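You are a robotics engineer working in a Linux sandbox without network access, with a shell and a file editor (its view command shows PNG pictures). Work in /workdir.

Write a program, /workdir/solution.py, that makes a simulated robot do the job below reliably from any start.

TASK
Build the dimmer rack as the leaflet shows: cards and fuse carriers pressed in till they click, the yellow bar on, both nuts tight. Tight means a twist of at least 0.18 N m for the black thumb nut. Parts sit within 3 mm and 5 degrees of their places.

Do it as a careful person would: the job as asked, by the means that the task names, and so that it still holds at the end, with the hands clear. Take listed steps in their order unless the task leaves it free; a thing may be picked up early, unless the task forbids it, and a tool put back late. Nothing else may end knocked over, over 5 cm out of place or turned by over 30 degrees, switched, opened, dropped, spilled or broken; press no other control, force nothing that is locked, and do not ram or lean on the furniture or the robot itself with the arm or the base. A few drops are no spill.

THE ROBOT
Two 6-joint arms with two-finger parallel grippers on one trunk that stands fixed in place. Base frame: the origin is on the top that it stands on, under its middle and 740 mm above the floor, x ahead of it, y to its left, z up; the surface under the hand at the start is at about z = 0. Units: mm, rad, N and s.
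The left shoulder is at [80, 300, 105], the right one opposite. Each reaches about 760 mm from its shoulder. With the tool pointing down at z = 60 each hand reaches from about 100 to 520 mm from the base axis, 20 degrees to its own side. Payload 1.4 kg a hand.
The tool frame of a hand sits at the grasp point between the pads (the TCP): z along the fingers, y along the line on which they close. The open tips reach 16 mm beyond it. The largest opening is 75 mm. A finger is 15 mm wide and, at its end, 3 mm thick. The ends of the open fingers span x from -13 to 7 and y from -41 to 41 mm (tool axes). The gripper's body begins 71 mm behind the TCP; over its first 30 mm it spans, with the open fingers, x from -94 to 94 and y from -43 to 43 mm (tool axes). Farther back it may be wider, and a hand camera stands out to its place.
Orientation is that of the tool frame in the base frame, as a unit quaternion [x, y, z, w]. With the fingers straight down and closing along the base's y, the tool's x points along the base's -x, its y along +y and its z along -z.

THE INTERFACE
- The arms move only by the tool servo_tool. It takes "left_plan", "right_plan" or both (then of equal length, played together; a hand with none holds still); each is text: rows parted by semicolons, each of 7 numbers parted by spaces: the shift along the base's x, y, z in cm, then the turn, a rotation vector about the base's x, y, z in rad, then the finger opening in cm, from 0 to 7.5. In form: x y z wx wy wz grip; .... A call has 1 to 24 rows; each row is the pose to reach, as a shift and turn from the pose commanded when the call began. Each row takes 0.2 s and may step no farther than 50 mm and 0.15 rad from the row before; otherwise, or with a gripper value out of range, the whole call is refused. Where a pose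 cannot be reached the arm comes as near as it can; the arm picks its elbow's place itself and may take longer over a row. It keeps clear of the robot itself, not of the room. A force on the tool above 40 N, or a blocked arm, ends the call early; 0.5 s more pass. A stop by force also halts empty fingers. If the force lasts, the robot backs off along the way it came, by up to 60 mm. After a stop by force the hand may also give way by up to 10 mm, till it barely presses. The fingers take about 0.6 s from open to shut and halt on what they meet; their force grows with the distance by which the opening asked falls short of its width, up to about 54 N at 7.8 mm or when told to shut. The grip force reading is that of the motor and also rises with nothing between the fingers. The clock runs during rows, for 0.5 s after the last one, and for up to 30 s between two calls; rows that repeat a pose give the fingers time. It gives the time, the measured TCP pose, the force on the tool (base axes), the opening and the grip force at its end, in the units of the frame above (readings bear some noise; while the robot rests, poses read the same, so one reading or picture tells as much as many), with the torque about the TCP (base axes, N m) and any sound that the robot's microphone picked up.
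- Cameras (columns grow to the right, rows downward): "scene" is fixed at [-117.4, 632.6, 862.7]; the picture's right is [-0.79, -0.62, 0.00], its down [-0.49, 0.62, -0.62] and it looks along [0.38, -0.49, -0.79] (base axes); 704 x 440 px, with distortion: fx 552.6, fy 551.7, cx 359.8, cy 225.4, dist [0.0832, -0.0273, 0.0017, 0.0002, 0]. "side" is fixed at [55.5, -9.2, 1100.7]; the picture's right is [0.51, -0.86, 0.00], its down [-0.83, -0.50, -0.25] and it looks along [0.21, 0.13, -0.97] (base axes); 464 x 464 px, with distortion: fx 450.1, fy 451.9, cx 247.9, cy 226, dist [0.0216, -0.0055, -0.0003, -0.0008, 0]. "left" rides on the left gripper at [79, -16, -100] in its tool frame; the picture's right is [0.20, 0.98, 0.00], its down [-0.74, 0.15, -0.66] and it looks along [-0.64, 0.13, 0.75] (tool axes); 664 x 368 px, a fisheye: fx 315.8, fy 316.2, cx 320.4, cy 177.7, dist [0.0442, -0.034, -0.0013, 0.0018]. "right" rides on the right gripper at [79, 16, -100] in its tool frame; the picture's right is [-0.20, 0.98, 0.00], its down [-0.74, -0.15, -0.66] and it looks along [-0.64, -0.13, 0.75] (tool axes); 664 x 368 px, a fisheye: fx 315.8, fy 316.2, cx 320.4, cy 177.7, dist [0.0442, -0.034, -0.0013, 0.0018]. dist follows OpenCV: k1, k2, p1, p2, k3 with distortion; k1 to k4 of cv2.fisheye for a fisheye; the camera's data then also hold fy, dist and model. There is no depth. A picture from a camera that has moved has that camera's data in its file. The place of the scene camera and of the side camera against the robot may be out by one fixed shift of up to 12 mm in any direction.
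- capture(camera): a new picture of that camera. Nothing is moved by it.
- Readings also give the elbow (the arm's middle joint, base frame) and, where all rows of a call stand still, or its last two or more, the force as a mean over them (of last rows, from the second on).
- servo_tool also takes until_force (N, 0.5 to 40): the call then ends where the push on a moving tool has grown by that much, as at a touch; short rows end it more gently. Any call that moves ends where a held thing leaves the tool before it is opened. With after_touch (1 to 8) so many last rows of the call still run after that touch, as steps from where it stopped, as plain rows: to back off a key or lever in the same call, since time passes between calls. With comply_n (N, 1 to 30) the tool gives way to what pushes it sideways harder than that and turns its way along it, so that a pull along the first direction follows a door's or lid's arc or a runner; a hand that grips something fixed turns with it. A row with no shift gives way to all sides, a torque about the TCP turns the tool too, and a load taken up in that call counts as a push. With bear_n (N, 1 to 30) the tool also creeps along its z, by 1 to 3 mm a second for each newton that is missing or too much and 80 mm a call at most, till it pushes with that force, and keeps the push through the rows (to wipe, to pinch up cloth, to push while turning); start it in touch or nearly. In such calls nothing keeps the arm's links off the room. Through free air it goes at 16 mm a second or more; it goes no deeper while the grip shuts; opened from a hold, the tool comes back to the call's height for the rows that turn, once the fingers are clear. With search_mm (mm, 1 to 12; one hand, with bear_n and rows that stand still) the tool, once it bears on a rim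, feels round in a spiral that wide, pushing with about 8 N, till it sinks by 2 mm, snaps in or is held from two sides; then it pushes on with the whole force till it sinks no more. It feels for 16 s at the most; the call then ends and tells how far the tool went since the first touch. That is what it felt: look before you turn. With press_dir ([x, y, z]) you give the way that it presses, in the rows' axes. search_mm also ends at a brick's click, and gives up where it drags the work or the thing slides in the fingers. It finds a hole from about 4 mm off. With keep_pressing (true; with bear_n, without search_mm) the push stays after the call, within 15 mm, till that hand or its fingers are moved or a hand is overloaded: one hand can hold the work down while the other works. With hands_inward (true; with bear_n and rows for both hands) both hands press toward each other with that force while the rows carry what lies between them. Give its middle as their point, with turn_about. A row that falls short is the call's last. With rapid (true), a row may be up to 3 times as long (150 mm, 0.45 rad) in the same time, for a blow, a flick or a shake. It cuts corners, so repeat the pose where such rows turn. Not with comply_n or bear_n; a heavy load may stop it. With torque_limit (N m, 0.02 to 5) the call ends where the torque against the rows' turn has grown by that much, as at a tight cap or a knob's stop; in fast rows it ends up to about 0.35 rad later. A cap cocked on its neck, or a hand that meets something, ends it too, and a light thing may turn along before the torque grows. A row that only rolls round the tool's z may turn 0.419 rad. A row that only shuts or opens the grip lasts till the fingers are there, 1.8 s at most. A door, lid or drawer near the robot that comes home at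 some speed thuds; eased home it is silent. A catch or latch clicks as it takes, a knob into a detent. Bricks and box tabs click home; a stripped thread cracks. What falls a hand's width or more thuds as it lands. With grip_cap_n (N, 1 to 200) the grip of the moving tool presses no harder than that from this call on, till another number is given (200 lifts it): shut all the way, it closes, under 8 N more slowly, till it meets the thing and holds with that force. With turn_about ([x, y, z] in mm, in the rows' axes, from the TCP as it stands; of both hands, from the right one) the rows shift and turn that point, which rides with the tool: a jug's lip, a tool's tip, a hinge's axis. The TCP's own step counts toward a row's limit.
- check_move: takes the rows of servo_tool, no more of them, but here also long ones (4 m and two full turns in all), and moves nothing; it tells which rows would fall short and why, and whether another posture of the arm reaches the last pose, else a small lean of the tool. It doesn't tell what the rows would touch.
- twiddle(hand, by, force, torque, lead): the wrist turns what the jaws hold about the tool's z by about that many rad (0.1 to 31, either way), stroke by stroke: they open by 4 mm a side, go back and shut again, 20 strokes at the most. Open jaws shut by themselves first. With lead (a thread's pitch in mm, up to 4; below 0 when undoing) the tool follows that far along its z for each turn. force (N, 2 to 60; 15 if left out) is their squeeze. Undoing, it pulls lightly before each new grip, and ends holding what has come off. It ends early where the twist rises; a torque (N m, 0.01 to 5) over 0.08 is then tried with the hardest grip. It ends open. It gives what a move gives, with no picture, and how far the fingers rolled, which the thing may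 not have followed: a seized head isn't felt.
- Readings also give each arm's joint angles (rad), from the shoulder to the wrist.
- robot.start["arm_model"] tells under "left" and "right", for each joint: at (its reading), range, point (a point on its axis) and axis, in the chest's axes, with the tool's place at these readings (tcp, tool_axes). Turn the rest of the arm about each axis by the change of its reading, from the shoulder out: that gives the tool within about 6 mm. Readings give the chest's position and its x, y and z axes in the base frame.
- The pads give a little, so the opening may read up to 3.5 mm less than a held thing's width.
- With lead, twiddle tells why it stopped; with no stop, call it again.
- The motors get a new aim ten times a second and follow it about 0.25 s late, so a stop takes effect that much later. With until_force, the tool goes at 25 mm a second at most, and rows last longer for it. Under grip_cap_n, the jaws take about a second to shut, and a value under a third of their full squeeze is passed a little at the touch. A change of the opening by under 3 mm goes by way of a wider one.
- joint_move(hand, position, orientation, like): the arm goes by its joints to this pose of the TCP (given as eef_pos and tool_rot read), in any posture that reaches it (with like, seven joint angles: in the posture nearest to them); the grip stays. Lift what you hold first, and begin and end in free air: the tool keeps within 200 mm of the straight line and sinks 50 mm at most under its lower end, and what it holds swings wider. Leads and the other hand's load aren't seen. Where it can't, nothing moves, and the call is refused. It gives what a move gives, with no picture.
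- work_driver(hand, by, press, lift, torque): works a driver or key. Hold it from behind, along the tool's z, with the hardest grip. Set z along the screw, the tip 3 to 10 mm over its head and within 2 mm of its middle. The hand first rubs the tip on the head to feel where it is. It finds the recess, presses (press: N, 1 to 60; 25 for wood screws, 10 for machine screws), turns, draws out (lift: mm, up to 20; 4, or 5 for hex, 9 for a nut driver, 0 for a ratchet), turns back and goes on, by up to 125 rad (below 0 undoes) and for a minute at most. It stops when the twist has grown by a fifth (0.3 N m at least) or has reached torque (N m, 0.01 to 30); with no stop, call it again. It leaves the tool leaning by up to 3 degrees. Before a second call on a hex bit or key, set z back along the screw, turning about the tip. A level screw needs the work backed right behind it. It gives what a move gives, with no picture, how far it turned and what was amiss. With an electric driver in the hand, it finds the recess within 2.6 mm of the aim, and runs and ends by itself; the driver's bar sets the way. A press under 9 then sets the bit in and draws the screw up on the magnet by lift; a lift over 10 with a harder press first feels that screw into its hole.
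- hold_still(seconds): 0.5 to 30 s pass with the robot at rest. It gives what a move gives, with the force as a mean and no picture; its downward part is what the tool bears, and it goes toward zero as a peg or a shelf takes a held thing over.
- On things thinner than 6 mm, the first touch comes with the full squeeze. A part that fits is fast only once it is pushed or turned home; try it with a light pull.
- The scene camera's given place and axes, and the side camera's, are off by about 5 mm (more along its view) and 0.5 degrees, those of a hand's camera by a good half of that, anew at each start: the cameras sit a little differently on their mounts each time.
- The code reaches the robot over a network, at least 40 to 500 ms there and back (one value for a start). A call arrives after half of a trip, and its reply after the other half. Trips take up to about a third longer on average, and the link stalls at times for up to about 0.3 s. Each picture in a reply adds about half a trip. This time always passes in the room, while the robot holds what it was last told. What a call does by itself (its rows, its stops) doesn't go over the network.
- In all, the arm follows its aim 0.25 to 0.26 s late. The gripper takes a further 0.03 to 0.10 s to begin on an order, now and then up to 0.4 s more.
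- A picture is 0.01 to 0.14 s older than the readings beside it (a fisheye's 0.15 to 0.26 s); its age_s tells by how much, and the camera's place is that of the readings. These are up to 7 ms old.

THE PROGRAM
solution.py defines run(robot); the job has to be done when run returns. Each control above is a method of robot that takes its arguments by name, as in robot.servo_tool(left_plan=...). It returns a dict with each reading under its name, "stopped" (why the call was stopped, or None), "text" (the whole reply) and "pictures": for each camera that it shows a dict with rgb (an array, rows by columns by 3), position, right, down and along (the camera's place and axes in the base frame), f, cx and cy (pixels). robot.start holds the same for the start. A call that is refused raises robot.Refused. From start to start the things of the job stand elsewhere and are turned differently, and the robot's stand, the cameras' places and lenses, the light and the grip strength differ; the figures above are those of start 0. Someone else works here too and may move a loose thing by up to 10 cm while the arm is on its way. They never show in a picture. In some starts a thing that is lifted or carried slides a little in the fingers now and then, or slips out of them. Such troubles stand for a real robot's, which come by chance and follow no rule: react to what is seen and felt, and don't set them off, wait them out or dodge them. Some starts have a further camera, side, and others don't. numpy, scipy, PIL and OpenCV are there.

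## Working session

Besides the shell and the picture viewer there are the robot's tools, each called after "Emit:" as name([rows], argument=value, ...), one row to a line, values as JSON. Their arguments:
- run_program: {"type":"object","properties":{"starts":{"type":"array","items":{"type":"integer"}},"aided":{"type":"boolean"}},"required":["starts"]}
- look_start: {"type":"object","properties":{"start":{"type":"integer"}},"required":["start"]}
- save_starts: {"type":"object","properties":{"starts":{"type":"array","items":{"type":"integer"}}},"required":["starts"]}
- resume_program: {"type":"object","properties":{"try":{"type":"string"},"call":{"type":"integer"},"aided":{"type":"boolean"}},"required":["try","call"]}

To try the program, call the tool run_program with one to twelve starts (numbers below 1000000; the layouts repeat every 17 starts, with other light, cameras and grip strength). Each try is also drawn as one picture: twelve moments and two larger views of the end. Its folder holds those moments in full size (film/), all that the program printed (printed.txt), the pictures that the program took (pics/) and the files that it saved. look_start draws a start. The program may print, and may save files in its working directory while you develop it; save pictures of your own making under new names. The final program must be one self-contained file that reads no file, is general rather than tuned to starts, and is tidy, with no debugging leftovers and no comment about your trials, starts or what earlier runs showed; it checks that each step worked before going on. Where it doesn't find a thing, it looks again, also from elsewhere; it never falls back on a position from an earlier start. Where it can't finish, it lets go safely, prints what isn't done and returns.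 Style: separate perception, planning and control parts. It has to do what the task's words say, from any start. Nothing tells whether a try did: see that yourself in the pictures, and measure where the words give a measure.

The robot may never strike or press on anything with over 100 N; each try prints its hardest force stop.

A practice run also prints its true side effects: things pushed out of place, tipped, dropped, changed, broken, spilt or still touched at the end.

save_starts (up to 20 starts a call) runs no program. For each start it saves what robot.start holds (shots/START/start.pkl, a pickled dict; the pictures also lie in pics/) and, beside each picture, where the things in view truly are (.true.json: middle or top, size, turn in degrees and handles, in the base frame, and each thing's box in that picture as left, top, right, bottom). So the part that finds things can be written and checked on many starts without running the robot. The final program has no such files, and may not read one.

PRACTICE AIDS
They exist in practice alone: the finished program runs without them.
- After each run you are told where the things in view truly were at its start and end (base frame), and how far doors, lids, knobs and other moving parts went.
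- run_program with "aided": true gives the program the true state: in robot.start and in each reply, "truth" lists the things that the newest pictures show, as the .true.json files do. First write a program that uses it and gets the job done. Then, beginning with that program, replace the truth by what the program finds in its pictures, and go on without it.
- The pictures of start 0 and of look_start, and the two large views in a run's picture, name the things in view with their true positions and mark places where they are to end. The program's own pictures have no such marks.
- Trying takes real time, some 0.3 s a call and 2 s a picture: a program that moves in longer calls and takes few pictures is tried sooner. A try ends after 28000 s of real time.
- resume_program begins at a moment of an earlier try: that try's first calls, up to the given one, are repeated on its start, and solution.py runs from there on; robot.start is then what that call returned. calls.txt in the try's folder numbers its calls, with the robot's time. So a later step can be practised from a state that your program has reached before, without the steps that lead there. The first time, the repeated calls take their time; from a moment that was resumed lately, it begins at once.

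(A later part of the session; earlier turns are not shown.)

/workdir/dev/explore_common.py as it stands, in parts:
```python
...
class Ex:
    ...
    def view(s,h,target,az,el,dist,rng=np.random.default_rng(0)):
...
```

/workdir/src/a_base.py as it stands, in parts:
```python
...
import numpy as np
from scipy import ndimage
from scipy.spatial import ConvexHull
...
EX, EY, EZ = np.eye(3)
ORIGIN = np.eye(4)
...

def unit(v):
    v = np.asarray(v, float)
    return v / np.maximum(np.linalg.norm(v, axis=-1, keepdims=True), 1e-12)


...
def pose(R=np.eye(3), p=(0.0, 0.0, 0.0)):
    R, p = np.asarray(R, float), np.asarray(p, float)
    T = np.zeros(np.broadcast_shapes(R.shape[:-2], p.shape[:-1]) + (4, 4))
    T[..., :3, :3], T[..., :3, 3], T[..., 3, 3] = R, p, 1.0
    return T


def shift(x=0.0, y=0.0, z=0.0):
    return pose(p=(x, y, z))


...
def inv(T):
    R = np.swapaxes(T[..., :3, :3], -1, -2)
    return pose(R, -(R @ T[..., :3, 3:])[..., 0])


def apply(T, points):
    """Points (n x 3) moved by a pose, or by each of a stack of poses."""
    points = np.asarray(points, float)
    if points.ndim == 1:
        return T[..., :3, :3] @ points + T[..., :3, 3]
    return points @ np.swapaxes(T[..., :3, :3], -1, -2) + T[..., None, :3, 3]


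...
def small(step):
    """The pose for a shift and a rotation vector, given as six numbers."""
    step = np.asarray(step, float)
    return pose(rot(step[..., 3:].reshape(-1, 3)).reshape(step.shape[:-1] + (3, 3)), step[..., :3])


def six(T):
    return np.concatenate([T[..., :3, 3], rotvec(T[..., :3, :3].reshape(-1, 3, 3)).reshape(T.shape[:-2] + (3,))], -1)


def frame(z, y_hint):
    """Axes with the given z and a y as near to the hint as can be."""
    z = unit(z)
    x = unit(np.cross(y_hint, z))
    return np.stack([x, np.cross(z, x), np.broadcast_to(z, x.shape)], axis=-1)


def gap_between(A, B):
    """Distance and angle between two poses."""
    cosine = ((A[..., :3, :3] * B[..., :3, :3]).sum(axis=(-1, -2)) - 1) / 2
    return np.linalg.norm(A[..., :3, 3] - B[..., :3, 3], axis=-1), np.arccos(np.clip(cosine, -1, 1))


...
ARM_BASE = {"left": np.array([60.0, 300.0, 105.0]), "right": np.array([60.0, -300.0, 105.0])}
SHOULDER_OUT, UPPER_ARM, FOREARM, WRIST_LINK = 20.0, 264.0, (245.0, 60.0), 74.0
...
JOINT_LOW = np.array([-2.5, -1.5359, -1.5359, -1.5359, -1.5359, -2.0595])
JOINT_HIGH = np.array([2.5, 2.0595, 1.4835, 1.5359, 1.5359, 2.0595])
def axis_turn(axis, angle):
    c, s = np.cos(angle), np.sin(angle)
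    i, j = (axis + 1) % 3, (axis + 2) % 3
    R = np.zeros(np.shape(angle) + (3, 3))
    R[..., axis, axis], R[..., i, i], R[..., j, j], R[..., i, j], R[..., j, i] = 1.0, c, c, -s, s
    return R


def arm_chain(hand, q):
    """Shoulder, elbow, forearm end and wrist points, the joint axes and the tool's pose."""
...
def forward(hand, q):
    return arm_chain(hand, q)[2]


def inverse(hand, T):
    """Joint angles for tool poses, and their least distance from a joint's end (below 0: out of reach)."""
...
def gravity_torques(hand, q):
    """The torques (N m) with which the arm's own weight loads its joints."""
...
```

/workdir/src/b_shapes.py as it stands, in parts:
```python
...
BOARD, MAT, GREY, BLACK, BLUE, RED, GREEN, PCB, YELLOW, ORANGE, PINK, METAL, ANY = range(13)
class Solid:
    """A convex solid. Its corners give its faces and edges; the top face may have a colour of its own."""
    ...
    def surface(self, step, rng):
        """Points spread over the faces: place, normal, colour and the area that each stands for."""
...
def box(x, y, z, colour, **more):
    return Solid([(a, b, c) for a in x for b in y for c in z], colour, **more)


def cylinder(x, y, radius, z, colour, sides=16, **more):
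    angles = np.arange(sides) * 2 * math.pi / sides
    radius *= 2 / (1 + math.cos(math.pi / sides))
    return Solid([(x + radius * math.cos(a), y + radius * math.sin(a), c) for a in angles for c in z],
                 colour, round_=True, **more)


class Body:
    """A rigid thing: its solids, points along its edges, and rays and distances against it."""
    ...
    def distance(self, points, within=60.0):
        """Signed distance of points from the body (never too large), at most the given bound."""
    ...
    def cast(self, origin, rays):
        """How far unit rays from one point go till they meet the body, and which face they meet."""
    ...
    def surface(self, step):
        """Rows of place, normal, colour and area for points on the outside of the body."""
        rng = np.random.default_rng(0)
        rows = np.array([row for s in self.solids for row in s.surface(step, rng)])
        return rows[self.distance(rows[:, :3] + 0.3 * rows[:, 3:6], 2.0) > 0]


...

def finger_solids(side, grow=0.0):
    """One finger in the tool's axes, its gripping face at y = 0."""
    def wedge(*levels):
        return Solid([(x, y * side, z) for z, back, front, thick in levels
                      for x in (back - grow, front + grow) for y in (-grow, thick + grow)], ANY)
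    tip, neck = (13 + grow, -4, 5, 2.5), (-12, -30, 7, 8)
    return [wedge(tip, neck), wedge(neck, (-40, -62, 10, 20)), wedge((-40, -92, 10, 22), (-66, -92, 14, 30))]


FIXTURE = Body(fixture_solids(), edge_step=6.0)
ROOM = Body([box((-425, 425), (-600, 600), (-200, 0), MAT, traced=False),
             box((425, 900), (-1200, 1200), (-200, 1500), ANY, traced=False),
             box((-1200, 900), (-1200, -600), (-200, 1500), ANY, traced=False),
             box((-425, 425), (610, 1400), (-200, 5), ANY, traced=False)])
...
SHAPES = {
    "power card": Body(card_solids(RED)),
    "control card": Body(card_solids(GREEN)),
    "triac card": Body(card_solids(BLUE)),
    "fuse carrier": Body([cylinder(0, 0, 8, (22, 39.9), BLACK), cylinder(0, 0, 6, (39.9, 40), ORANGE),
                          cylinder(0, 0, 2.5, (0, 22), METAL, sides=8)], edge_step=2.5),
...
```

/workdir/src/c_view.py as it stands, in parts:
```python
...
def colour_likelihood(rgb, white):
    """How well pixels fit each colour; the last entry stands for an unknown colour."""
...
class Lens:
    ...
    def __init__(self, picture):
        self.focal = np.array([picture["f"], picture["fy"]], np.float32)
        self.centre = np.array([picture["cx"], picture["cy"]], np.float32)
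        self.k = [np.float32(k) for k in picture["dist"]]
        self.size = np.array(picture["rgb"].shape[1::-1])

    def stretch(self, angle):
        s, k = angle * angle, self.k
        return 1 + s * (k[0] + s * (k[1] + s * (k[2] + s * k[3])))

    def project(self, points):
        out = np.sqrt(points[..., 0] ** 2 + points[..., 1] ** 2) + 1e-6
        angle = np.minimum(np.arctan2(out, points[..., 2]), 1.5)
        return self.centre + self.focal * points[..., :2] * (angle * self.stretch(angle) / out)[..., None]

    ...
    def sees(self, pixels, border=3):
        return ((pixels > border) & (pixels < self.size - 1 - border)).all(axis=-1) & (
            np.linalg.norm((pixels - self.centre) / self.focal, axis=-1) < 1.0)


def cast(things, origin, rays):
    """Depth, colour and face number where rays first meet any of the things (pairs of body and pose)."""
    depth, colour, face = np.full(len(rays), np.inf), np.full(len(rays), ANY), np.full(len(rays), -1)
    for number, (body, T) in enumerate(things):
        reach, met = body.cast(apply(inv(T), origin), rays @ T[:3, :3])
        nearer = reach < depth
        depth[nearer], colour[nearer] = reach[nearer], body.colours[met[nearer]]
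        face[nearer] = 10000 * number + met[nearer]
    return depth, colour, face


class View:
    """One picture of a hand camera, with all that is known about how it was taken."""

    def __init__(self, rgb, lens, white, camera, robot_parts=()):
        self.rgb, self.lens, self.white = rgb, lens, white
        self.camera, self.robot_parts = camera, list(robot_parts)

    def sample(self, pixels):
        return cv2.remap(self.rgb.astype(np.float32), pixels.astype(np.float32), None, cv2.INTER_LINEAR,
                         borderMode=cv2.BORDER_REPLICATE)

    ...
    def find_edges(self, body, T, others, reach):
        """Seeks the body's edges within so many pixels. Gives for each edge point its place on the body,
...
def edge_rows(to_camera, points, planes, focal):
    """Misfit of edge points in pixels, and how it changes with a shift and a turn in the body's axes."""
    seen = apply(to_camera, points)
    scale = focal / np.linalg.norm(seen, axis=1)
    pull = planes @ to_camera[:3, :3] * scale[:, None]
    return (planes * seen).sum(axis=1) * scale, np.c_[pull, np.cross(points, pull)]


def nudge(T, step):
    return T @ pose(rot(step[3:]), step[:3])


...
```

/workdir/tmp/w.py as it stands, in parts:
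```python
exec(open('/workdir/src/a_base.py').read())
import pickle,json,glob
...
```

View /workdir/tmp/a.png

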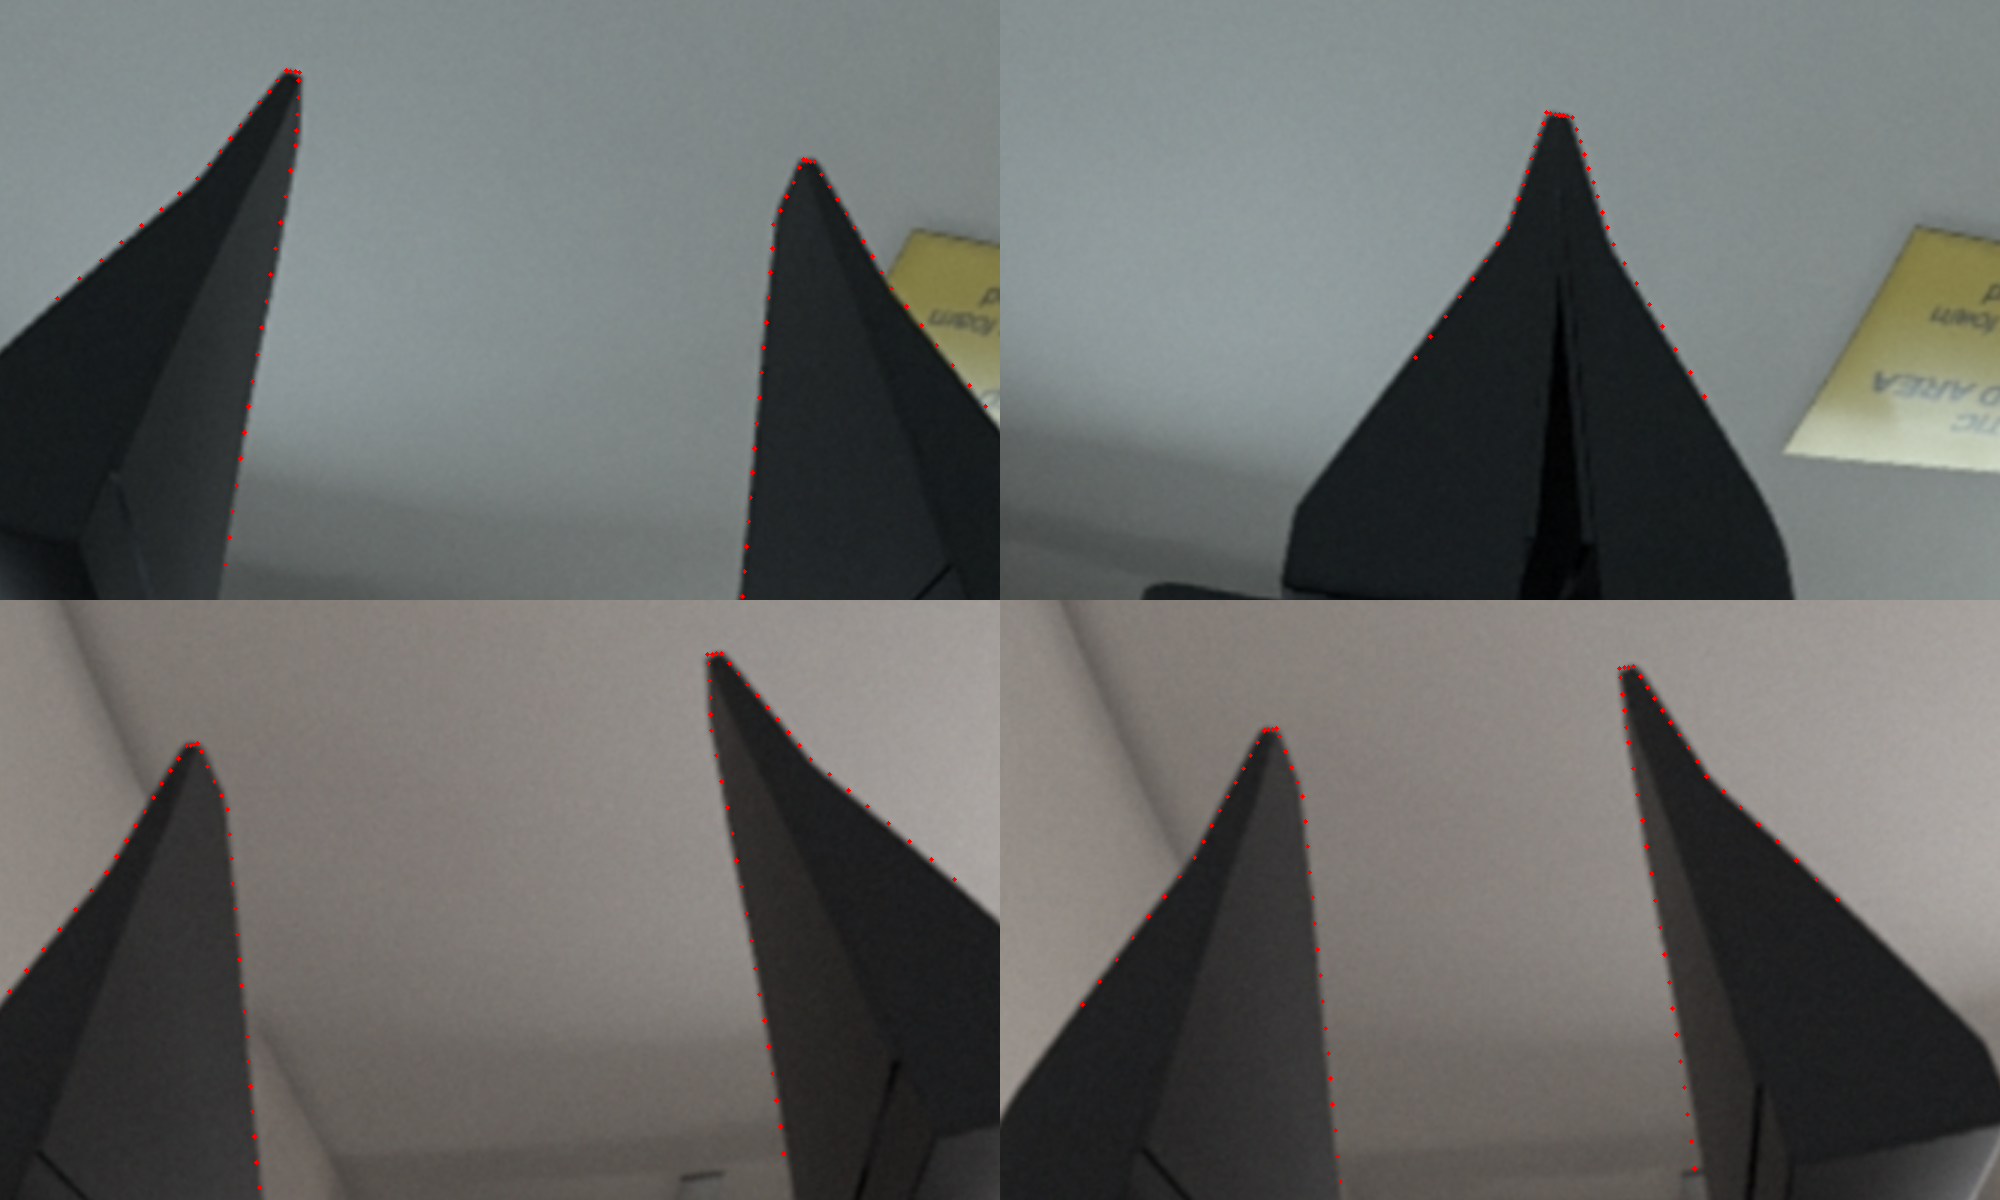

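```bash
cd /workdir && python3 - <<'E'
s=open('src/b_shapes.py').read()
a=s.index('def finger_solids');b=s.index('FIXTURE = ')
s=s[:a]+s[b:]
s+='''
# The gripper in the tool's axes. A finger by levels: z, back, front and thickness.
FULL_OPENING, TIP = 75.0, 13.0
FINGER_LEVELS = np.array([(TIP, -6.5, 6.5, 2.0), (-15, -28.5, 7.8, 6.3), (-44, -54, 9.5, 18), (-66, -92, 13, 30)])
LEFT_MOUNT = pose(frame((-0.643, 0.133, 0.7541), (-0.7385, 0.153, -0.6567)), (79.0, -16.3, -100.4))
MOUNT = {"left": LEFT_MOUNT, "right": np.diag([1, -1, 1, 1.0]) @ LEFT_MOUNT @ np.diag([-1, 1, 1, 1.0])}


def finger_solids(side, out=0.0, grow=0.0, colour=ANY):
    return [Solid([(x, (y + out) * side, z + grow * (z == TIP)) for z, back, front, thick in FINGER_LEVELS[k:k + 2]
                   for x in (back - grow, front + grow) for y in (-grow, thick + grow)], colour, traced=k == 0)
            for k in range(3)]


def gripper_balls(hand, opening):
    """Balls (x, y, z, radius) that fill the gripper."""
    balls, z = [], TIP - 1.5
    while z > -62:
        back, front, thick = (np.interp(-z, -FINGER_LEVELS[:, 0], FINGER_LEVELS[:, k]) for k in (1, 2, 3))
        radius = max(thick / 2 + 0.3, 1.5)
        count = int(math.ceil((front - back - 2 * radius) / (1.3 * radius + 3))) + 1
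        balls += [(x, side * (opening / 2 + radius), z, radius)
                  for x in np.linspace(back + radius, front - radius, count) for side in (1, -1)]
        z -= 0.8 * radius + 3
    y = MOUNT[hand][1, 3]
    balls += [(x, b, -76, 17) for x in (-78, -56, -33, -10) for b in (-33, -11, 11, 33)]
    balls += [(-44, 0, c, 34) for c in (-108, -138, -168)] + [(x, y / 2, -112, 13) for x in (0, 20, 40, 60)]
    return np.array(balls + [(82, y + b, -110, 20) for b in (-7, 7)])


FINGERS = {side: Body(finger_solids(side, grow=0.7)) for side in (1, -1)}
OPEN_FINGERS = Body([s for side in (1, -1) for s in finger_solids(side, FULL_OPENING / 2, colour=BLACK)], 1.5)
PALM = Body([box((-92, 14), (-47, 47), (-90, -58), ANY), box((-78, -10), (-34, 34), (-200, -90), ANY)])
CAMERA_ARM = Body([box((-10, 66), (-20, 20), (-122, -102), ANY), box((62, 100), (-40, 40), (-128, -92), ANY)])
LINKS = [Body([box((-45, 45), (-42, 42), (-42, length + 42), ANY)])
         for length in (UPPER_ARM, math.hypot(*FOREARM), WRIST_LINK, 45.0)]
STAND = Body([cylinder(0, 0, 48, (0, 80), ANY, sides=10), box((-160, 32), (-32, 32), (80, 900), ANY)]
             + [solid for x, y, _ in ARM_BASE.values() for solid in (
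                 box((x - 38, x + 38), (y - 102, y + 102), (0, 6), ANY), cylinder(x, y, 42, (0, 135), ANY, sides=10))])


def gripper_things(tool, gap):
    return [(PALM, tool)] + [(FINGERS[side], tool @ shift(y=side * gap / 2)) for side in (1, -1)]


def link_ends(hand, q):
    """Both ends of each link of the arm, the pitch axis, and the tool's pose."""
    points, axes, tool = arm_chain(hand, q)
    motor = points[..., 3:, :] + 45.0 * axes[..., 4:5, :]
    return points, np.concatenate([points[..., 1:, :], motor], axis=-2), axes[..., 1, :], tool
'''
open('src/b_shapes.py','w').write(s)

s=open('src/c_view.py').read()
a=s.index('def nudge');
s=s[:a]+'''def about(point):
    """Turns a small shift and turn at the origin into the same motion, told at the given point."""
    lever = np.eye(6)
    lever[:3, 3:] = np.cross(np.eye(3), point)
    return lever


def spring_at(point, mm, rad):
    return about(point).T @ np.diag(np.repeat([mm ** -2.0, rad ** -2.0], 3)) @ about(point)


def fit_pose(body, T, views, others, reaches, spring, rest=None):
    """Moves a body till its edges lie on those in the views, held by a spring to its pose of rest.
    Gives the pose, the share of its edges that were found there, and the information matrix."""
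    rest = T if rest is None else rest
    for reach in reaches:
        found = [view.find_edges(body, T, others, reach) for view in views]
        quality = np.concatenate([f[2] for f in found])
        for _ in range(4):
            rows = [edge_rows(inv(v.camera) @ T, f[0], f[1], v.lens.focal[0]) for v, f in zip(views, found)]
            misfit, slopes = (np.concatenate(part) for part in zip(*rows))
            weights = quality ** 2 / (1 + (misfit / max(reach / 4, 0.6)) ** 2) / max(reach / 3, 1)
            information = slopes.T @ (slopes * weights[:, None])
            pull = slopes.T @ (weights * misfit) + spring @ six(inv(rest) @ T)
            T = T @ small(-np.linalg.solve(information + spring, pull))
    share = (np.minimum(quality / 0.3, 1) * (abs(misfit) < 1.2)).sum() / (len(misfit) + 5)
    return T, share, information


def evolve(score, states, vary, rounds, rng):
    """Improves the best of some guesses side by side. A round: how many to keep, tries for each, step size."""
    values = score(states)
    for keep, tries, size in rounds:
        best = np.argsort(-values)[:keep]
        states, values, rows = states[best], values[best], np.arange(len(best))
        steps = rng.normal(0, size, (len(best), tries, vary.size))
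        young = vary(np.repeat(states, tries, axis=0), steps.reshape(-1, vary.size))
        marks = score(young).reshape(-1, tries)
        order = np.argsort(-marks, axis=1)[:, :max(tries // 5, 2)]
        mean = vary(states, steps[rows[:, None], order].mean(axis=1))
        pool = np.stack([states, young[rows * tries + order[:, 0]], mean])
        marks = np.stack([values, marks[rows, order[:, 0]], score(mean)])
        states, values = pool[marks.argmax(axis=0), rows], marks.max(axis=0)
    order = np.argsort(-values)
    return states[order], values[order]
'''
open('src/c_view.py','w').write(s)
E
python3 - <<'E'
import os;os.chdir('/workdir')
for f in('a_base','b_shapes','c_view'): exec(open(f'src/{f}.py').read())
print(MOUNT, gripper_balls('left',20).shape)
print(about(np.array([1.,2,3]))@np.r_[0,0,0,0,0,1], np.cross([0,0,1],[1,2,3]))
t=time.time();S=FIXTURE.surface(25);print(S.shape,time.time()-t)
for k,b in SHAPES.items():
    t=time.time();S=b.surface(9 if 'card' in k else 3);print(k,S.shape,S[:,7].sum(),time.time()-t)
E
```

```text
{'left': array([[ 2.02733510e-01, -7.38491305e-01, -6.43062763e-01,
         7.90000000e+01],
       [ 9.79233935e-01,  1.52998196e-01,  1.33012982e-01,
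        -1.63000000e+01],
       [ 1.58511814e-04, -6.56675068e-01,  7.54173607e-01,
        -1.00400000e+02],
       [ 0.00000000e+00,  0.00000000e+00,  0.00000000e+00,
         1.00000000e+00]]), 'right': array([[-2.02733510e-01, -7.38491305e-01, -6.43062763e-01,
         7.90000000e+01],
       [ 9.79233935e-01, -1.52998196e-01, -1.33012982e-01,
         1.63000000e+01],
       [-1.58511814e-04, -6.56675068e-01,  7.54173607e-01,
        -1.00400000e+02],
       [ 0.00000000e+00,  0.00000000e+00,  0.00000000e+00,
         1.00000000e+00]])} (141, 4)
[ 2. -1.  0.  0.  0.  1.] [-2  1  0]
(1383, 8) 0.08219480514526367
power card (359, 8) 26833.060606060608 0.006628513336181641
control card (359, 8) 24673.060606060608 0.006440162658691406
triac card (359, 8) 26833.060606060608 0.0063855648040771484
fuse carrier (225, 8) 1796.0156077727083 0.011438608169555664
nut (214, 8) 2099.117174762054 0.009779691696166992
bar (1326, 8) 11704.844055773017 0.010369539260864258
```

```bash
cd /workdir && sed -i 's/lever\[:3, 3:\] = np.cross(np.eye(3), point)$/lever[:3, 3:] = np.cross(np.eye(3), point).T/' src/c_view.py && python3 - <<'E'
s=open('src/c_view.py').read()
a=s.index('    def __init__(self, rgb, lens, white, camera');b=s.index('    def sample')
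s=s[:a]+'''    def __init__(self, rgb, lens, hand, stances):
        self.rgb, self.lens, self.hand, self.stances = rgb, lens, hand, stances
        self.white, self.camera, self.robot_parts, self.sighting = None, ORIGIN, [], None

'''+s[b:]
s=s.replace('''        self.size = np.array(picture["rgb"].shape[1::-1])
''','''        self.size = np.array(picture["rgb"].shape[1::-1])
        cells = np.stack(np.meshgrid(*(np.arange(n // 2) for n in self.size)), axis=-1) * 2 + 0.5
        self.cell_rays, self.cell_used = self.rays(cells).astype(np.float32), self.sees(cells)
''')
s=s.replace('''def cast(things, origin, rays):''','''def cast(things, origin, rays):''')
s+='''

class Evidence:
    """How much better each colour explains the cells (2 x 2 pixels) of a view than the known things do."""

    def __init__(self, view, things):
        self.view, self.shape = view, view.lens.cell_used.shape
        self.rays = view.lens.cell_rays.reshape(-1, 3) @ np.float32(view.camera[:3, :3].T)
        fits = colour_likelihood(cv2.resize(view.rgb, self.shape[::-1], interpolation=cv2.INTER_AREA), view.white)
        self.fits = np.log(fits + np.float32(0.15) * fits[..., ANY:]).astype(np.float16)
        self.depth = np.where(view.lens.cell_used, np.float32(np.inf), np.float32(0))
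        self.colour = np.full(self.shape, ANY)
        self.add(list(things) + view.robot_parts)

    def add(self, things):
        depth, colour, _ = (a.reshape(self.shape) for a in cast(things, self.view.camera[:3, 3], self.rays))
        nearer = depth < self.depth
        self.depth[nearer], self.colour[nearer] = depth[nearer], colour[nearer]
        explained = np.max([np.take_along_axis(self.fits, np.roll(self.colour, by, (0, 1))[..., None], axis=2)
                            for by in ((0, 0), (0, 1), (0, -1), (1, 0), (-1, 0))], axis=0)
        self.gain = np.clip(self.fits.astype(np.float32) - explained.astype(np.float32), -2.5, 2.5)

    def cells(self, x, y, z):
        """The cell in which points (in the camera's axes) show, and their distance."""
        lens, out = self.view.lens, np.sqrt(x * x + y * y) + np.float32(1e-6)
        angle = np.minimum(np.arctan2(out, z), np.float32(1.5))
        scale = angle * lens.stretch(angle) / out
        column, row = (np.clip((lens.centre[k] + 0.5) / 2 + lens.focal[k] / 2 * scale * value, 0,
                               self.shape[1 - k] - 1).astype(np.int32) for k, value in enumerate((x, y)))
        return row * self.shape[1] + column, np.sqrt(out * out + z * z)

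    def weigh(self, surface, to_camera):
        """For each of some poses of a surface: the gain summed over its cells, and the number of those."""
        points, normals, colours, areas = surface[:, :3], surface[:, 3:6], surface[:, 6], surface[:, 7]
        seen = np.float32(to_camera[:, :3, :3]) @ points.T + np.float32(to_camera[:, :3, 3:])
        cell, span = self.cells(seen[:, 0], seen[:, 1], seen[:, 2])
        facing = (np.float32(inv(to_camera)[:, :3, 3]) @ normals.T - (points * normals).sum(axis=1)) / span
        size = (np.maximum(facing, 0) * (span < self.depth.ravel()[cell] + 4) * areas
                * (self.view.lens.focal[0] / 2 / np.maximum(span, 170)) ** 2)
        return (size * self.gain.ravel()[cell * (ANY + 1) + colours.astype(np.int32)]).sum(axis=1), size.sum(axis=1)
'''
s=s.replace('''def evolve(score, states, vary, rounds, rng):
    """Improves the best of some guesses side by side. A round: how many to keep, tries for each, step size."""''','''def evolve(score, states, vary, spread, rounds, rng):
    """Improves the best of some guesses side by side. A round: how many to keep, tries for each, step size."""''')
s=s.replace("steps = rng.normal(0, size, (len(best), tries, vary.size))","steps = rng.normal(0, size, (len(best), tries, len(spread))) * spread").replace("steps.reshape(-1, vary.size)","steps.reshape(-1, len(spread))")
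open('src/c_view.py','w').write(s)
s=open('src/b_shapes.py').read()
s=s.replace("return rows[self.distance(rows[:, :3] + 0.3 * rows[:, 3:6], 2.0) > 0]","return np.float32(rows[self.distance(rows[:, :3] + 0.3 * rows[:, 3:6], 2.0) > 0])")
open('src/b_shapes.py','w').write(s)
E
cat > src/d_calib.py <<'E'


# =====================================================================================
# Perception, part 2: where the hands and their cameras truly are, learnt from the fixture
# =====================================================================================

WRIST_LIMIT = 1.35


class ArmModel:
    """Turns joint readings into true poses in the world. Its unknowns are the pose of the arm's foot,
    an offset and a sag of each joint, and the seat of the camera."""

    SPREAD = np.r_[[20] * 3, [0.02] * 3, [0.012] * 3, [0.04] * 3,
                   1e-6, 0.001, 0.002, 0.008, 0.01, 0.004, [2.5] * 3, [0.006] * 3]

    def __init__(self, hand, stand):
        self.hand, self.stand, self.sightings, self.finger_sighting = hand, stand, [], None
        self.adopt(np.zeros(len(self.SPREAD)))

    def adopt(self, x):
        self.x, self.base, self.mount = x, self.foot(x), MOUNT[self.hand] @ small(x[18:])

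    def foot(self, x):
        return self.stand @ shift(*ARM_BASE[self.hand]) @ small(x[..., :6]) @ shift(*-ARM_BASE[self.hand])

    def bend(self, q, x=None):
        """True joint angles less the read ones."""
        x = self.x if x is None else x
        return x[..., 6:12] + x[..., 12:18] * gravity_torques(self.hand, q)

    def tool(self, q):
        """The tool's true pose at these joint readings."""
        return self.base @ forward(self.hand, q + self.bend(q))

    def camera(self, q, x):
        return self.foot(x) @ forward(self.hand, q + self.bend(q, x)) @ MOUNT[self.hand] @ small(x[..., 18:])

    def joints(self, T):
        """The joint readings at which the tool truly has these poses, and how far they are from a limit."""
        true, margin = inverse(self.hand, inv(self.base) @ T)
        q = true - self.bend(true - self.x[6:12])
        read_margin = np.minimum(q - JOINT_LOW, JOINT_HIGH - q).min(axis=-1)
        return q, np.minimum(np.minimum(margin, read_margin), WRIST_LIMIT - abs(q[..., 4]))

    def things(self, q, gap):
        """The arm as bodies with poses."""
        starts, ends, axis, tool = link_ends(self.hand, q + self.bend(q))
        links = self.base @ pose(frame(ends - starts, axis + 0.01), starts)
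        return gripper_things(self.base @ tool, gap) + [(CAMERA_ARM, self.base @ tool)] + list(zip(LINKS, links))

    def refit(self):
        """Fits the unknowns to all sightings, trusting those less that don't go with the rest."""
        q, seen, weight = (np.array(column) for column in zip(*self.sightings))
        x, probes = self.x, np.r_[np.zeros((1, len(self.x))), np.diag(1e-3 * self.SPREAD)]
        for round_ in range(5):
            trials = (x + probes)[:, None]
            misfit, weights = six(seen @ inv(self.camera(q, trials))), weight
            if self.finger_sighting:
                mount, finger_weight = self.finger_sighting
                misfit = np.concatenate([misfit, six(mount @ inv(MOUNT[self.hand] @ small(trials[..., 18:])))], 1)
                weights = np.r_[weight, finger_weight[None]]
            slopes = np.moveaxis(misfit[1:] - misfit[0], 0, -1) / 1e-3
            strain = np.einsum("ni,nij,nj->n", misfit[0], weights, misfit[0])
            weights = weights / (1 + strain / max(12.0, 2 * np.median(strain)))[:, None, None]
            pull = np.einsum("nik,nij->kj", slopes, weights @ misfit[0][..., None])[:, 0] + x / self.SPREAD
            stiffness = np.einsum("nik,nil->kl", slopes, weights @ slopes) + np.eye(len(x))
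            x = x - self.SPREAD * np.linalg.solve(stiffness, pull)
        self.adopt(x)


def loosened(information, spring):
    """The information that is left when a measured pose hangs on a spring."""
    return information - information @ np.linalg.solve(information + spring, information)


def slack_at(camera):
    return spring_at(camera[:3, 3], 0.45, 0.0018)


def place_view(view, models):
    """Sets the view's camera from the arm's model and its own sighting, and the robot's parts in it."""
    q, gap = view.stances[view.hand]
    model = models[view.hand]
    view.camera = model.tool(q) @ model.mount
    if view.sighting:
        seen, information = view.sighting
        misfit = six(seen @ inv(view.camera))
        view.camera = small(np.linalg.solve(information + slack_at(view.camera), information @ misfit)) @ view.camera
    other = other_hand(view.hand)
    view.robot_parts = (gripper_things(view.camera @ inv(model.mount), gap) + model.things(q, gap)[4:6]
                        + models[other].things(*view.stances[other]) + [(STAND, model.base)])


def sight_fixture(view, others, reaches):
    """Measures the camera's pose against the fixture's edges. Gives the share of them that was found."""
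    spring = spring_at(view.camera[:3, 3], 2.0 * reaches[0], 0.006 * reaches[0])
    T, share, information = fit_pose(FIXTURE, ORIGIN, [view], [(ROOM, ORIGIN)] + others, reaches, spring)
    view.sighting = (inv(T) @ view.camera, information) if share > 0.25 else None
    return share


def sighting_row(view):
    seen, information = view.sighting
    return view.stances[view.hand][0], seen, loosened(information, slack_at(seen))


def sight_fingers(views, model):
    """Measures the camera's seat against the open fingers, in a picture from which the background is washed out."""
    washed = View(np.uint8(np.sort([v.rgb for v in views], axis=0)[len(views) // 2:].mean(axis=0)),
                  views[0].lens, model.hand, None)
    washed.white, washed.camera = views[0].white, model.mount
    spring = spring_at(model.mount[:3, 3], 3.0, 0.004)
    T, share, information = fit_pose(OPEN_FINGERS, ORIGIN, [washed], [], (12, 8, 5, 3, 2), spring)
    if share > 0.25:
        model.finger_sighting = (inv(T) @ washed.camera, loosened(information, spring_at(np.zeros(3), 0.3, 0.01)))
    return share


def board_white(views):
    """The colour that the lit board has for one camera."""
    samples = []
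    for view in views:
        rays = view.lens.cell_rays[::4, ::4].reshape(-1, 3) @ view.camera[:3, :3].T
        colour = cast([(FIXTURE, ORIGIN)] + view.robot_parts, view.camera[:3, 3], rays)[1]
        samples.append(view.rgb[::8, ::8].reshape(-1, 3)[colour == BOARD] + 1.0)
    samples = np.concatenate(samples)
    plain = samples[(abs(np.log(samples[:, 2] / samples[:, 0])) < 0.3)
                    & (abs(np.log(samples[:, 1] ** 2 / samples[:, 0] / samples[:, 2])) < 0.3)]
    low, high = np.percentile(plain[:, 1], (55, 90))
    return np.median(plain[(plain[:, 1] >= low) & (plain[:, 1] <= high)], axis=0)


def search_fixture(views, models, rng):
    """Finds the fixture by its colours, and with it the wrists' largest errors."""
    ring = np.array([(x, y, 0, 0, 0, 1, MAT, 900) for x in range(-225, 200, 30) for y in range(-465, 466, 30)
                     if abs(x) > 150 or abs(y) > 380], np.float32)
    surface = FIXTURE.surface(30.0)
    surface = np.r_[surface[(surface[:, 7] > 300) & (surface[:, 5] > -0.5)], ring]
    clues = [Evidence(view, []) for view in views]
    for clue in clues:
        clue.gain = ndimage.uniform_filter(clue.gain, (3, 3, 1))

    def unknowns(states, hand):
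        x = np.zeros((len(states), len(ArmModel.SPREAD)))
        x[:, [0, 1, 2, 9, 10, 11]] = states[:, 3:9] if hand == "left" else states[:, 9:15]
        return x

    def placement(states):
        return pose(axis_turn(2, states[:, 2]), np.c_[states[:, :2], np.zeros(len(states))])

    def score(states):
        return sum(clue.weigh(surface, inv(models[v.hand].camera(v.stances[v.hand][0], unknowns(states, v.hand)))
                              @ placement(states))[0] for v, clue in zip(views, clues))

    guesses = np.array([(x, y, turn) + (0.0,) * 12 for x in range(-120, 121, 30) for y in range(-300, 301, 30)
                        for turn in (-0.2, 0.0, 0.2)])
    spread = np.r_[12, 12, 0.03, [5, 5, 5, 0.02, 0.02, 0.02] * 2]
    rounds = [(4, 40, 1.0)] * 3 + [(1, 80, size) for size in (1.0, 0.7, 0.7, 0.5, 0.5, 0.3, 0.3, 0.2, 0.2)]
    best = evolve(score, guesses, np.add, spread, rounds, rng)[0][:1]
    for hand, model in models.items():
        model.stand = inv(placement(best)[0]) @ model.stand
        model.adopt(unknowns(best, hand)[0])
E
python3 - <<'E'
s=open('/workdir/src/a_base.py').read()
s=s.replace('''def unit(v):''','''def other_hand(hand):
    return "right" if hand == "left" else "left"


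def unit(v):''')
open('/workdir/src/a_base.py','w').write(s)
E
cat > src/f_plan.py <<'E'


# =====================================================================================
# Planning, part 1: clearance, paths and places to look from
# =====================================================================================

TRAVEL_MARGIN = 18.0
REST = np.array([0.0, -0.62, -0.3, 1.3, 0.0, 0.0])
JOINT_COST = np.array([1.0, 1.0, 0.8, 0.5, 0.5, 0.4])
LINK_BALLS = np.array([(0, 0.7, 42), (0, 1.0, 50), (1, 0.2, 46), (1, 0.4, 42), (1, 0.6, 42), (1, 0.8, 42),
                       (1, 1.0, 48), (2, 0.5, 42), (2, 1.0, 38), (3, 1.0, 42)])


def ball_clearance(centres, radii, obstacles, within):
    """The least distance of each row of balls from the obstacles, at most the given bound."""
    best = np.full(len(centres), within, np.float32)
    for group in (radii < 6, radii >= 6):
        if group.any() and len(centres):
            points, size = np.float32(centres[:, group]), np.float32(radii[group])
            reach = within + size.max()
            low, high = points.min(axis=1) - reach, points.max(axis=1) + reach
            for body, T in obstacles:
                middle = apply(T, body.middle)
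                near = np.flatnonzero(np.linalg.norm(middle - np.clip(middle, low, high), axis=1) < body.radius)
                if len(near):
                    local = (points[near] - np.float32(T[:3, 3])) @ np.float32(T[:3, :3])
                    best[near] = np.minimum(best[near], (body.distance(local, reach) - size).min(axis=1))
    return best


def arm_clearance(model, q, balls, obstacles, within=30.0):
    """The same for an arm at some joint readings, with balls that ride on its tool."""
    starts, ends, _, tool = link_ends(model.hand, q + model.bend(q))
    link, share = LINK_BALLS[:, 0].astype(int), LINK_BALLS[:, 1:2]
    centres = np.concatenate([apply(tool, balls[:, :3]), starts[:, link] * (1 - share) + ends[:, link] * share], 1)
    return ball_clearance(apply(model.base, centres), np.r_[balls[:, 3], LINK_BALLS[:, 2]], obstacles, within)


def joint_line(a, b, step=0.035):
    return np.linspace(a, b, int(np.linalg.norm((b - a) * JOINT_COST) / step) + 2)


def plan_path(model, start, goal, balls, obstacles, rng):
    """Joint readings along a way that keeps clear; near its ends it may be as tight as they are."""
    ends = np.array([start, goal])
    end_room, end_tools = arm_clearance(model, ends, balls, obstacles), model.tool(ends)

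    def is_free(a, b):
        line = joint_line(a, b)
        away = [np.add(*np.multiply(gap_between(model.tool(line), T), [[1], [80]])) for T in end_tools]
        needed = np.minimum(TRAVEL_MARGIN, np.min([room - 1.5 + 0.12 * d for room, d in zip(end_room, away)], 0))
        return (arm_clearance(model, line, balls, obstacles, TRAVEL_MARGIN + 1) >= needed).all()

    nodes, known = ends, {}
    for count in (0, 60, 150, 300):
        share = np.clip(rng.uniform(-0.4, 1.4, (count, 1)), 0, 1)
        more = start + share * (goal - start) + rng.uniform(0.1, 1.2, (count, 1)) * (
            rng.normal(0, 0.25, (count, 6)) / JOINT_COST + (0, -0.4, -0.15, 0, 0, 0))
        more = np.clip(more, JOINT_LOW + 0.08, JOINT_HIGH - 0.08)
        more = more[(abs(more[:, 4]) < WRIST_LIMIT) & (model.joints(model.tool(more))[1] > 0.02)] if count else more
        if len(more):
            nodes = np.r_[nodes, more[arm_clearance(model, more, balls, obstacles) > TRAVEL_MARGIN]]
        for _ in range(80):
            lengths = np.linalg.norm((nodes[:, None] - nodes) * JOINT_COST, axis=2) + 0.1
            for (i, j), free in known.items():
                lengths[i, j] = lengths[j, i] = lengths[i, j] * free
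            total, before = dijkstra(lengths, indices=1, return_predecessors=True)
            if not np.isfinite(total[0]):
                break
            route = [0]
            while route[-1] != 1:
                route.append(before[route[-1]])
            for i, j in zip(route, route[1:]):
                if (i, j) not in known:
                    known[i, j] = is_free(nodes[i], nodes[j])
                if not known[i, j]:
                    break
            else:
                return nodes[route]
    return None


class Sight:
    """Points that are to be seen, and how well the views so far pin each of them down."""

    def __init__(self, points, distance, normals=None):
        self.points, self.distance, self.normals = np.asarray(points, float), distance, normals
        self.information = np.tile(np.eye(3) / 4, (len(self.points), 1, 1))

    def quality(self, cameras, lens, free_cells):
        """How well each camera would show each point if nothing but its own fingers were in the way."""
        seen = apply(inv(cameras), self.points)
        pixels, span = lens.project(seen), np.linalg.norm(seen, axis=-1)
        column, row = np.moveaxis(np.clip(pixels // 2, 0, np.array(free_cells.shape[::-1]) - 1).astype(int), -1, 0)
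        rays = (self.points - cameras[:, None, :3, 3]) / span[..., None]
        facing = np.clip(-1.5 * (rays * (EZ if self.normals is None else self.normals)).sum(axis=-1), 0, 1)
        return free_cells[row, column] * facing * np.minimum(self.distance / span, 1.15) ** 2, rays, span

    def unhidden(self, camera, rays, span, things):
        return cast(things, camera[:3, 3], rays)[0] > span - 3

    def gain(self, quality, rays):
        doubt = np.linalg.inv(self.information)
        across = np.trace(doubt, axis1=1, axis2=2) - np.einsum("...pi,pij,...pj->...p", rays, doubt, rays)
        return np.log1p(quality * across).mean(axis=-1)

    def note(self, camera, lens, free_cells, things):
        quality, rays, span = (a[0] for a in self.quality(camera[None], lens, free_cells))
        quality = quality * self.unhidden(camera, rays, span, things)
        self.information += quality[:, None, None] * (np.eye(3) - rays[:, :, None] * rays[:, None])


def plan_views(model, now, sight, lens, free_cells, balls, obstacles, things, rng):
    """Joint readings from which the camera adds most to the sight, the best first, with their gains."""
    count = 5000
    doubt = np.trace(np.linalg.inv(sight.information), axis1=1, axis2=2)
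    aims = sight.points[rng.choice(len(doubt), count, p=doubt / doubt.sum())]
    rays = unit(rng.normal(0, 1, (count, 3)) * (1, 1, 0.5) - 1.1 * EZ)
    clear = lens.cell_rays[free_cells & (lens.cell_rays[..., 2] > 0.85)]
    turns = frame(rays, rng.normal(0, 1, (count, 3))) @ np.swapaxes(frame(rng.choice(clear, count), EY), 1, 2)
    cameras = pose(turns, aims - rays * sight.distance * rng.uniform(0.85, 1.5, (count, 1)))
    q, margin = model.joints(cameras @ inv(model.mount))
    usable = np.flatnonzero((margin > 0.07) & (abs(q[:, 0]) < 1.7) & (rays[:, 2] < -0.1))[:500]
    q, cameras = q[usable], cameras[usable]
    if not len(q):
        return []
    free = np.flatnonzero(arm_clearance(model, q, balls, obstacles, TRAVEL_MARGIN + 1) > TRAVEL_MARGIN)
    q, cameras = q[free], cameras[free]
    quality, rays, span = sight.quality(cameras, lens, free_cells)
    handy = 1 / (1 + 0.08 * np.linalg.norm((q - now) * JOINT_COST, axis=1))
    ranked = []
    for k in np.argsort(-sight.gain(quality, rays) * handy)[:20]:
        gain = sight.gain(quality[k] * sight.unhidden(cameras[k], rays[k], span[k], things), rays[k])
        ranked.append((gain * handy[k], q[k]))
    return sorted(ranked, key=lambda pair: -pair[0])
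E
sed -i 's/^from scipy import ndimage/from scipy import ndimage\nfrom scipy.sparse.csgraph import dijkstra/' src/a_base.py
```

```text
(no output)
```

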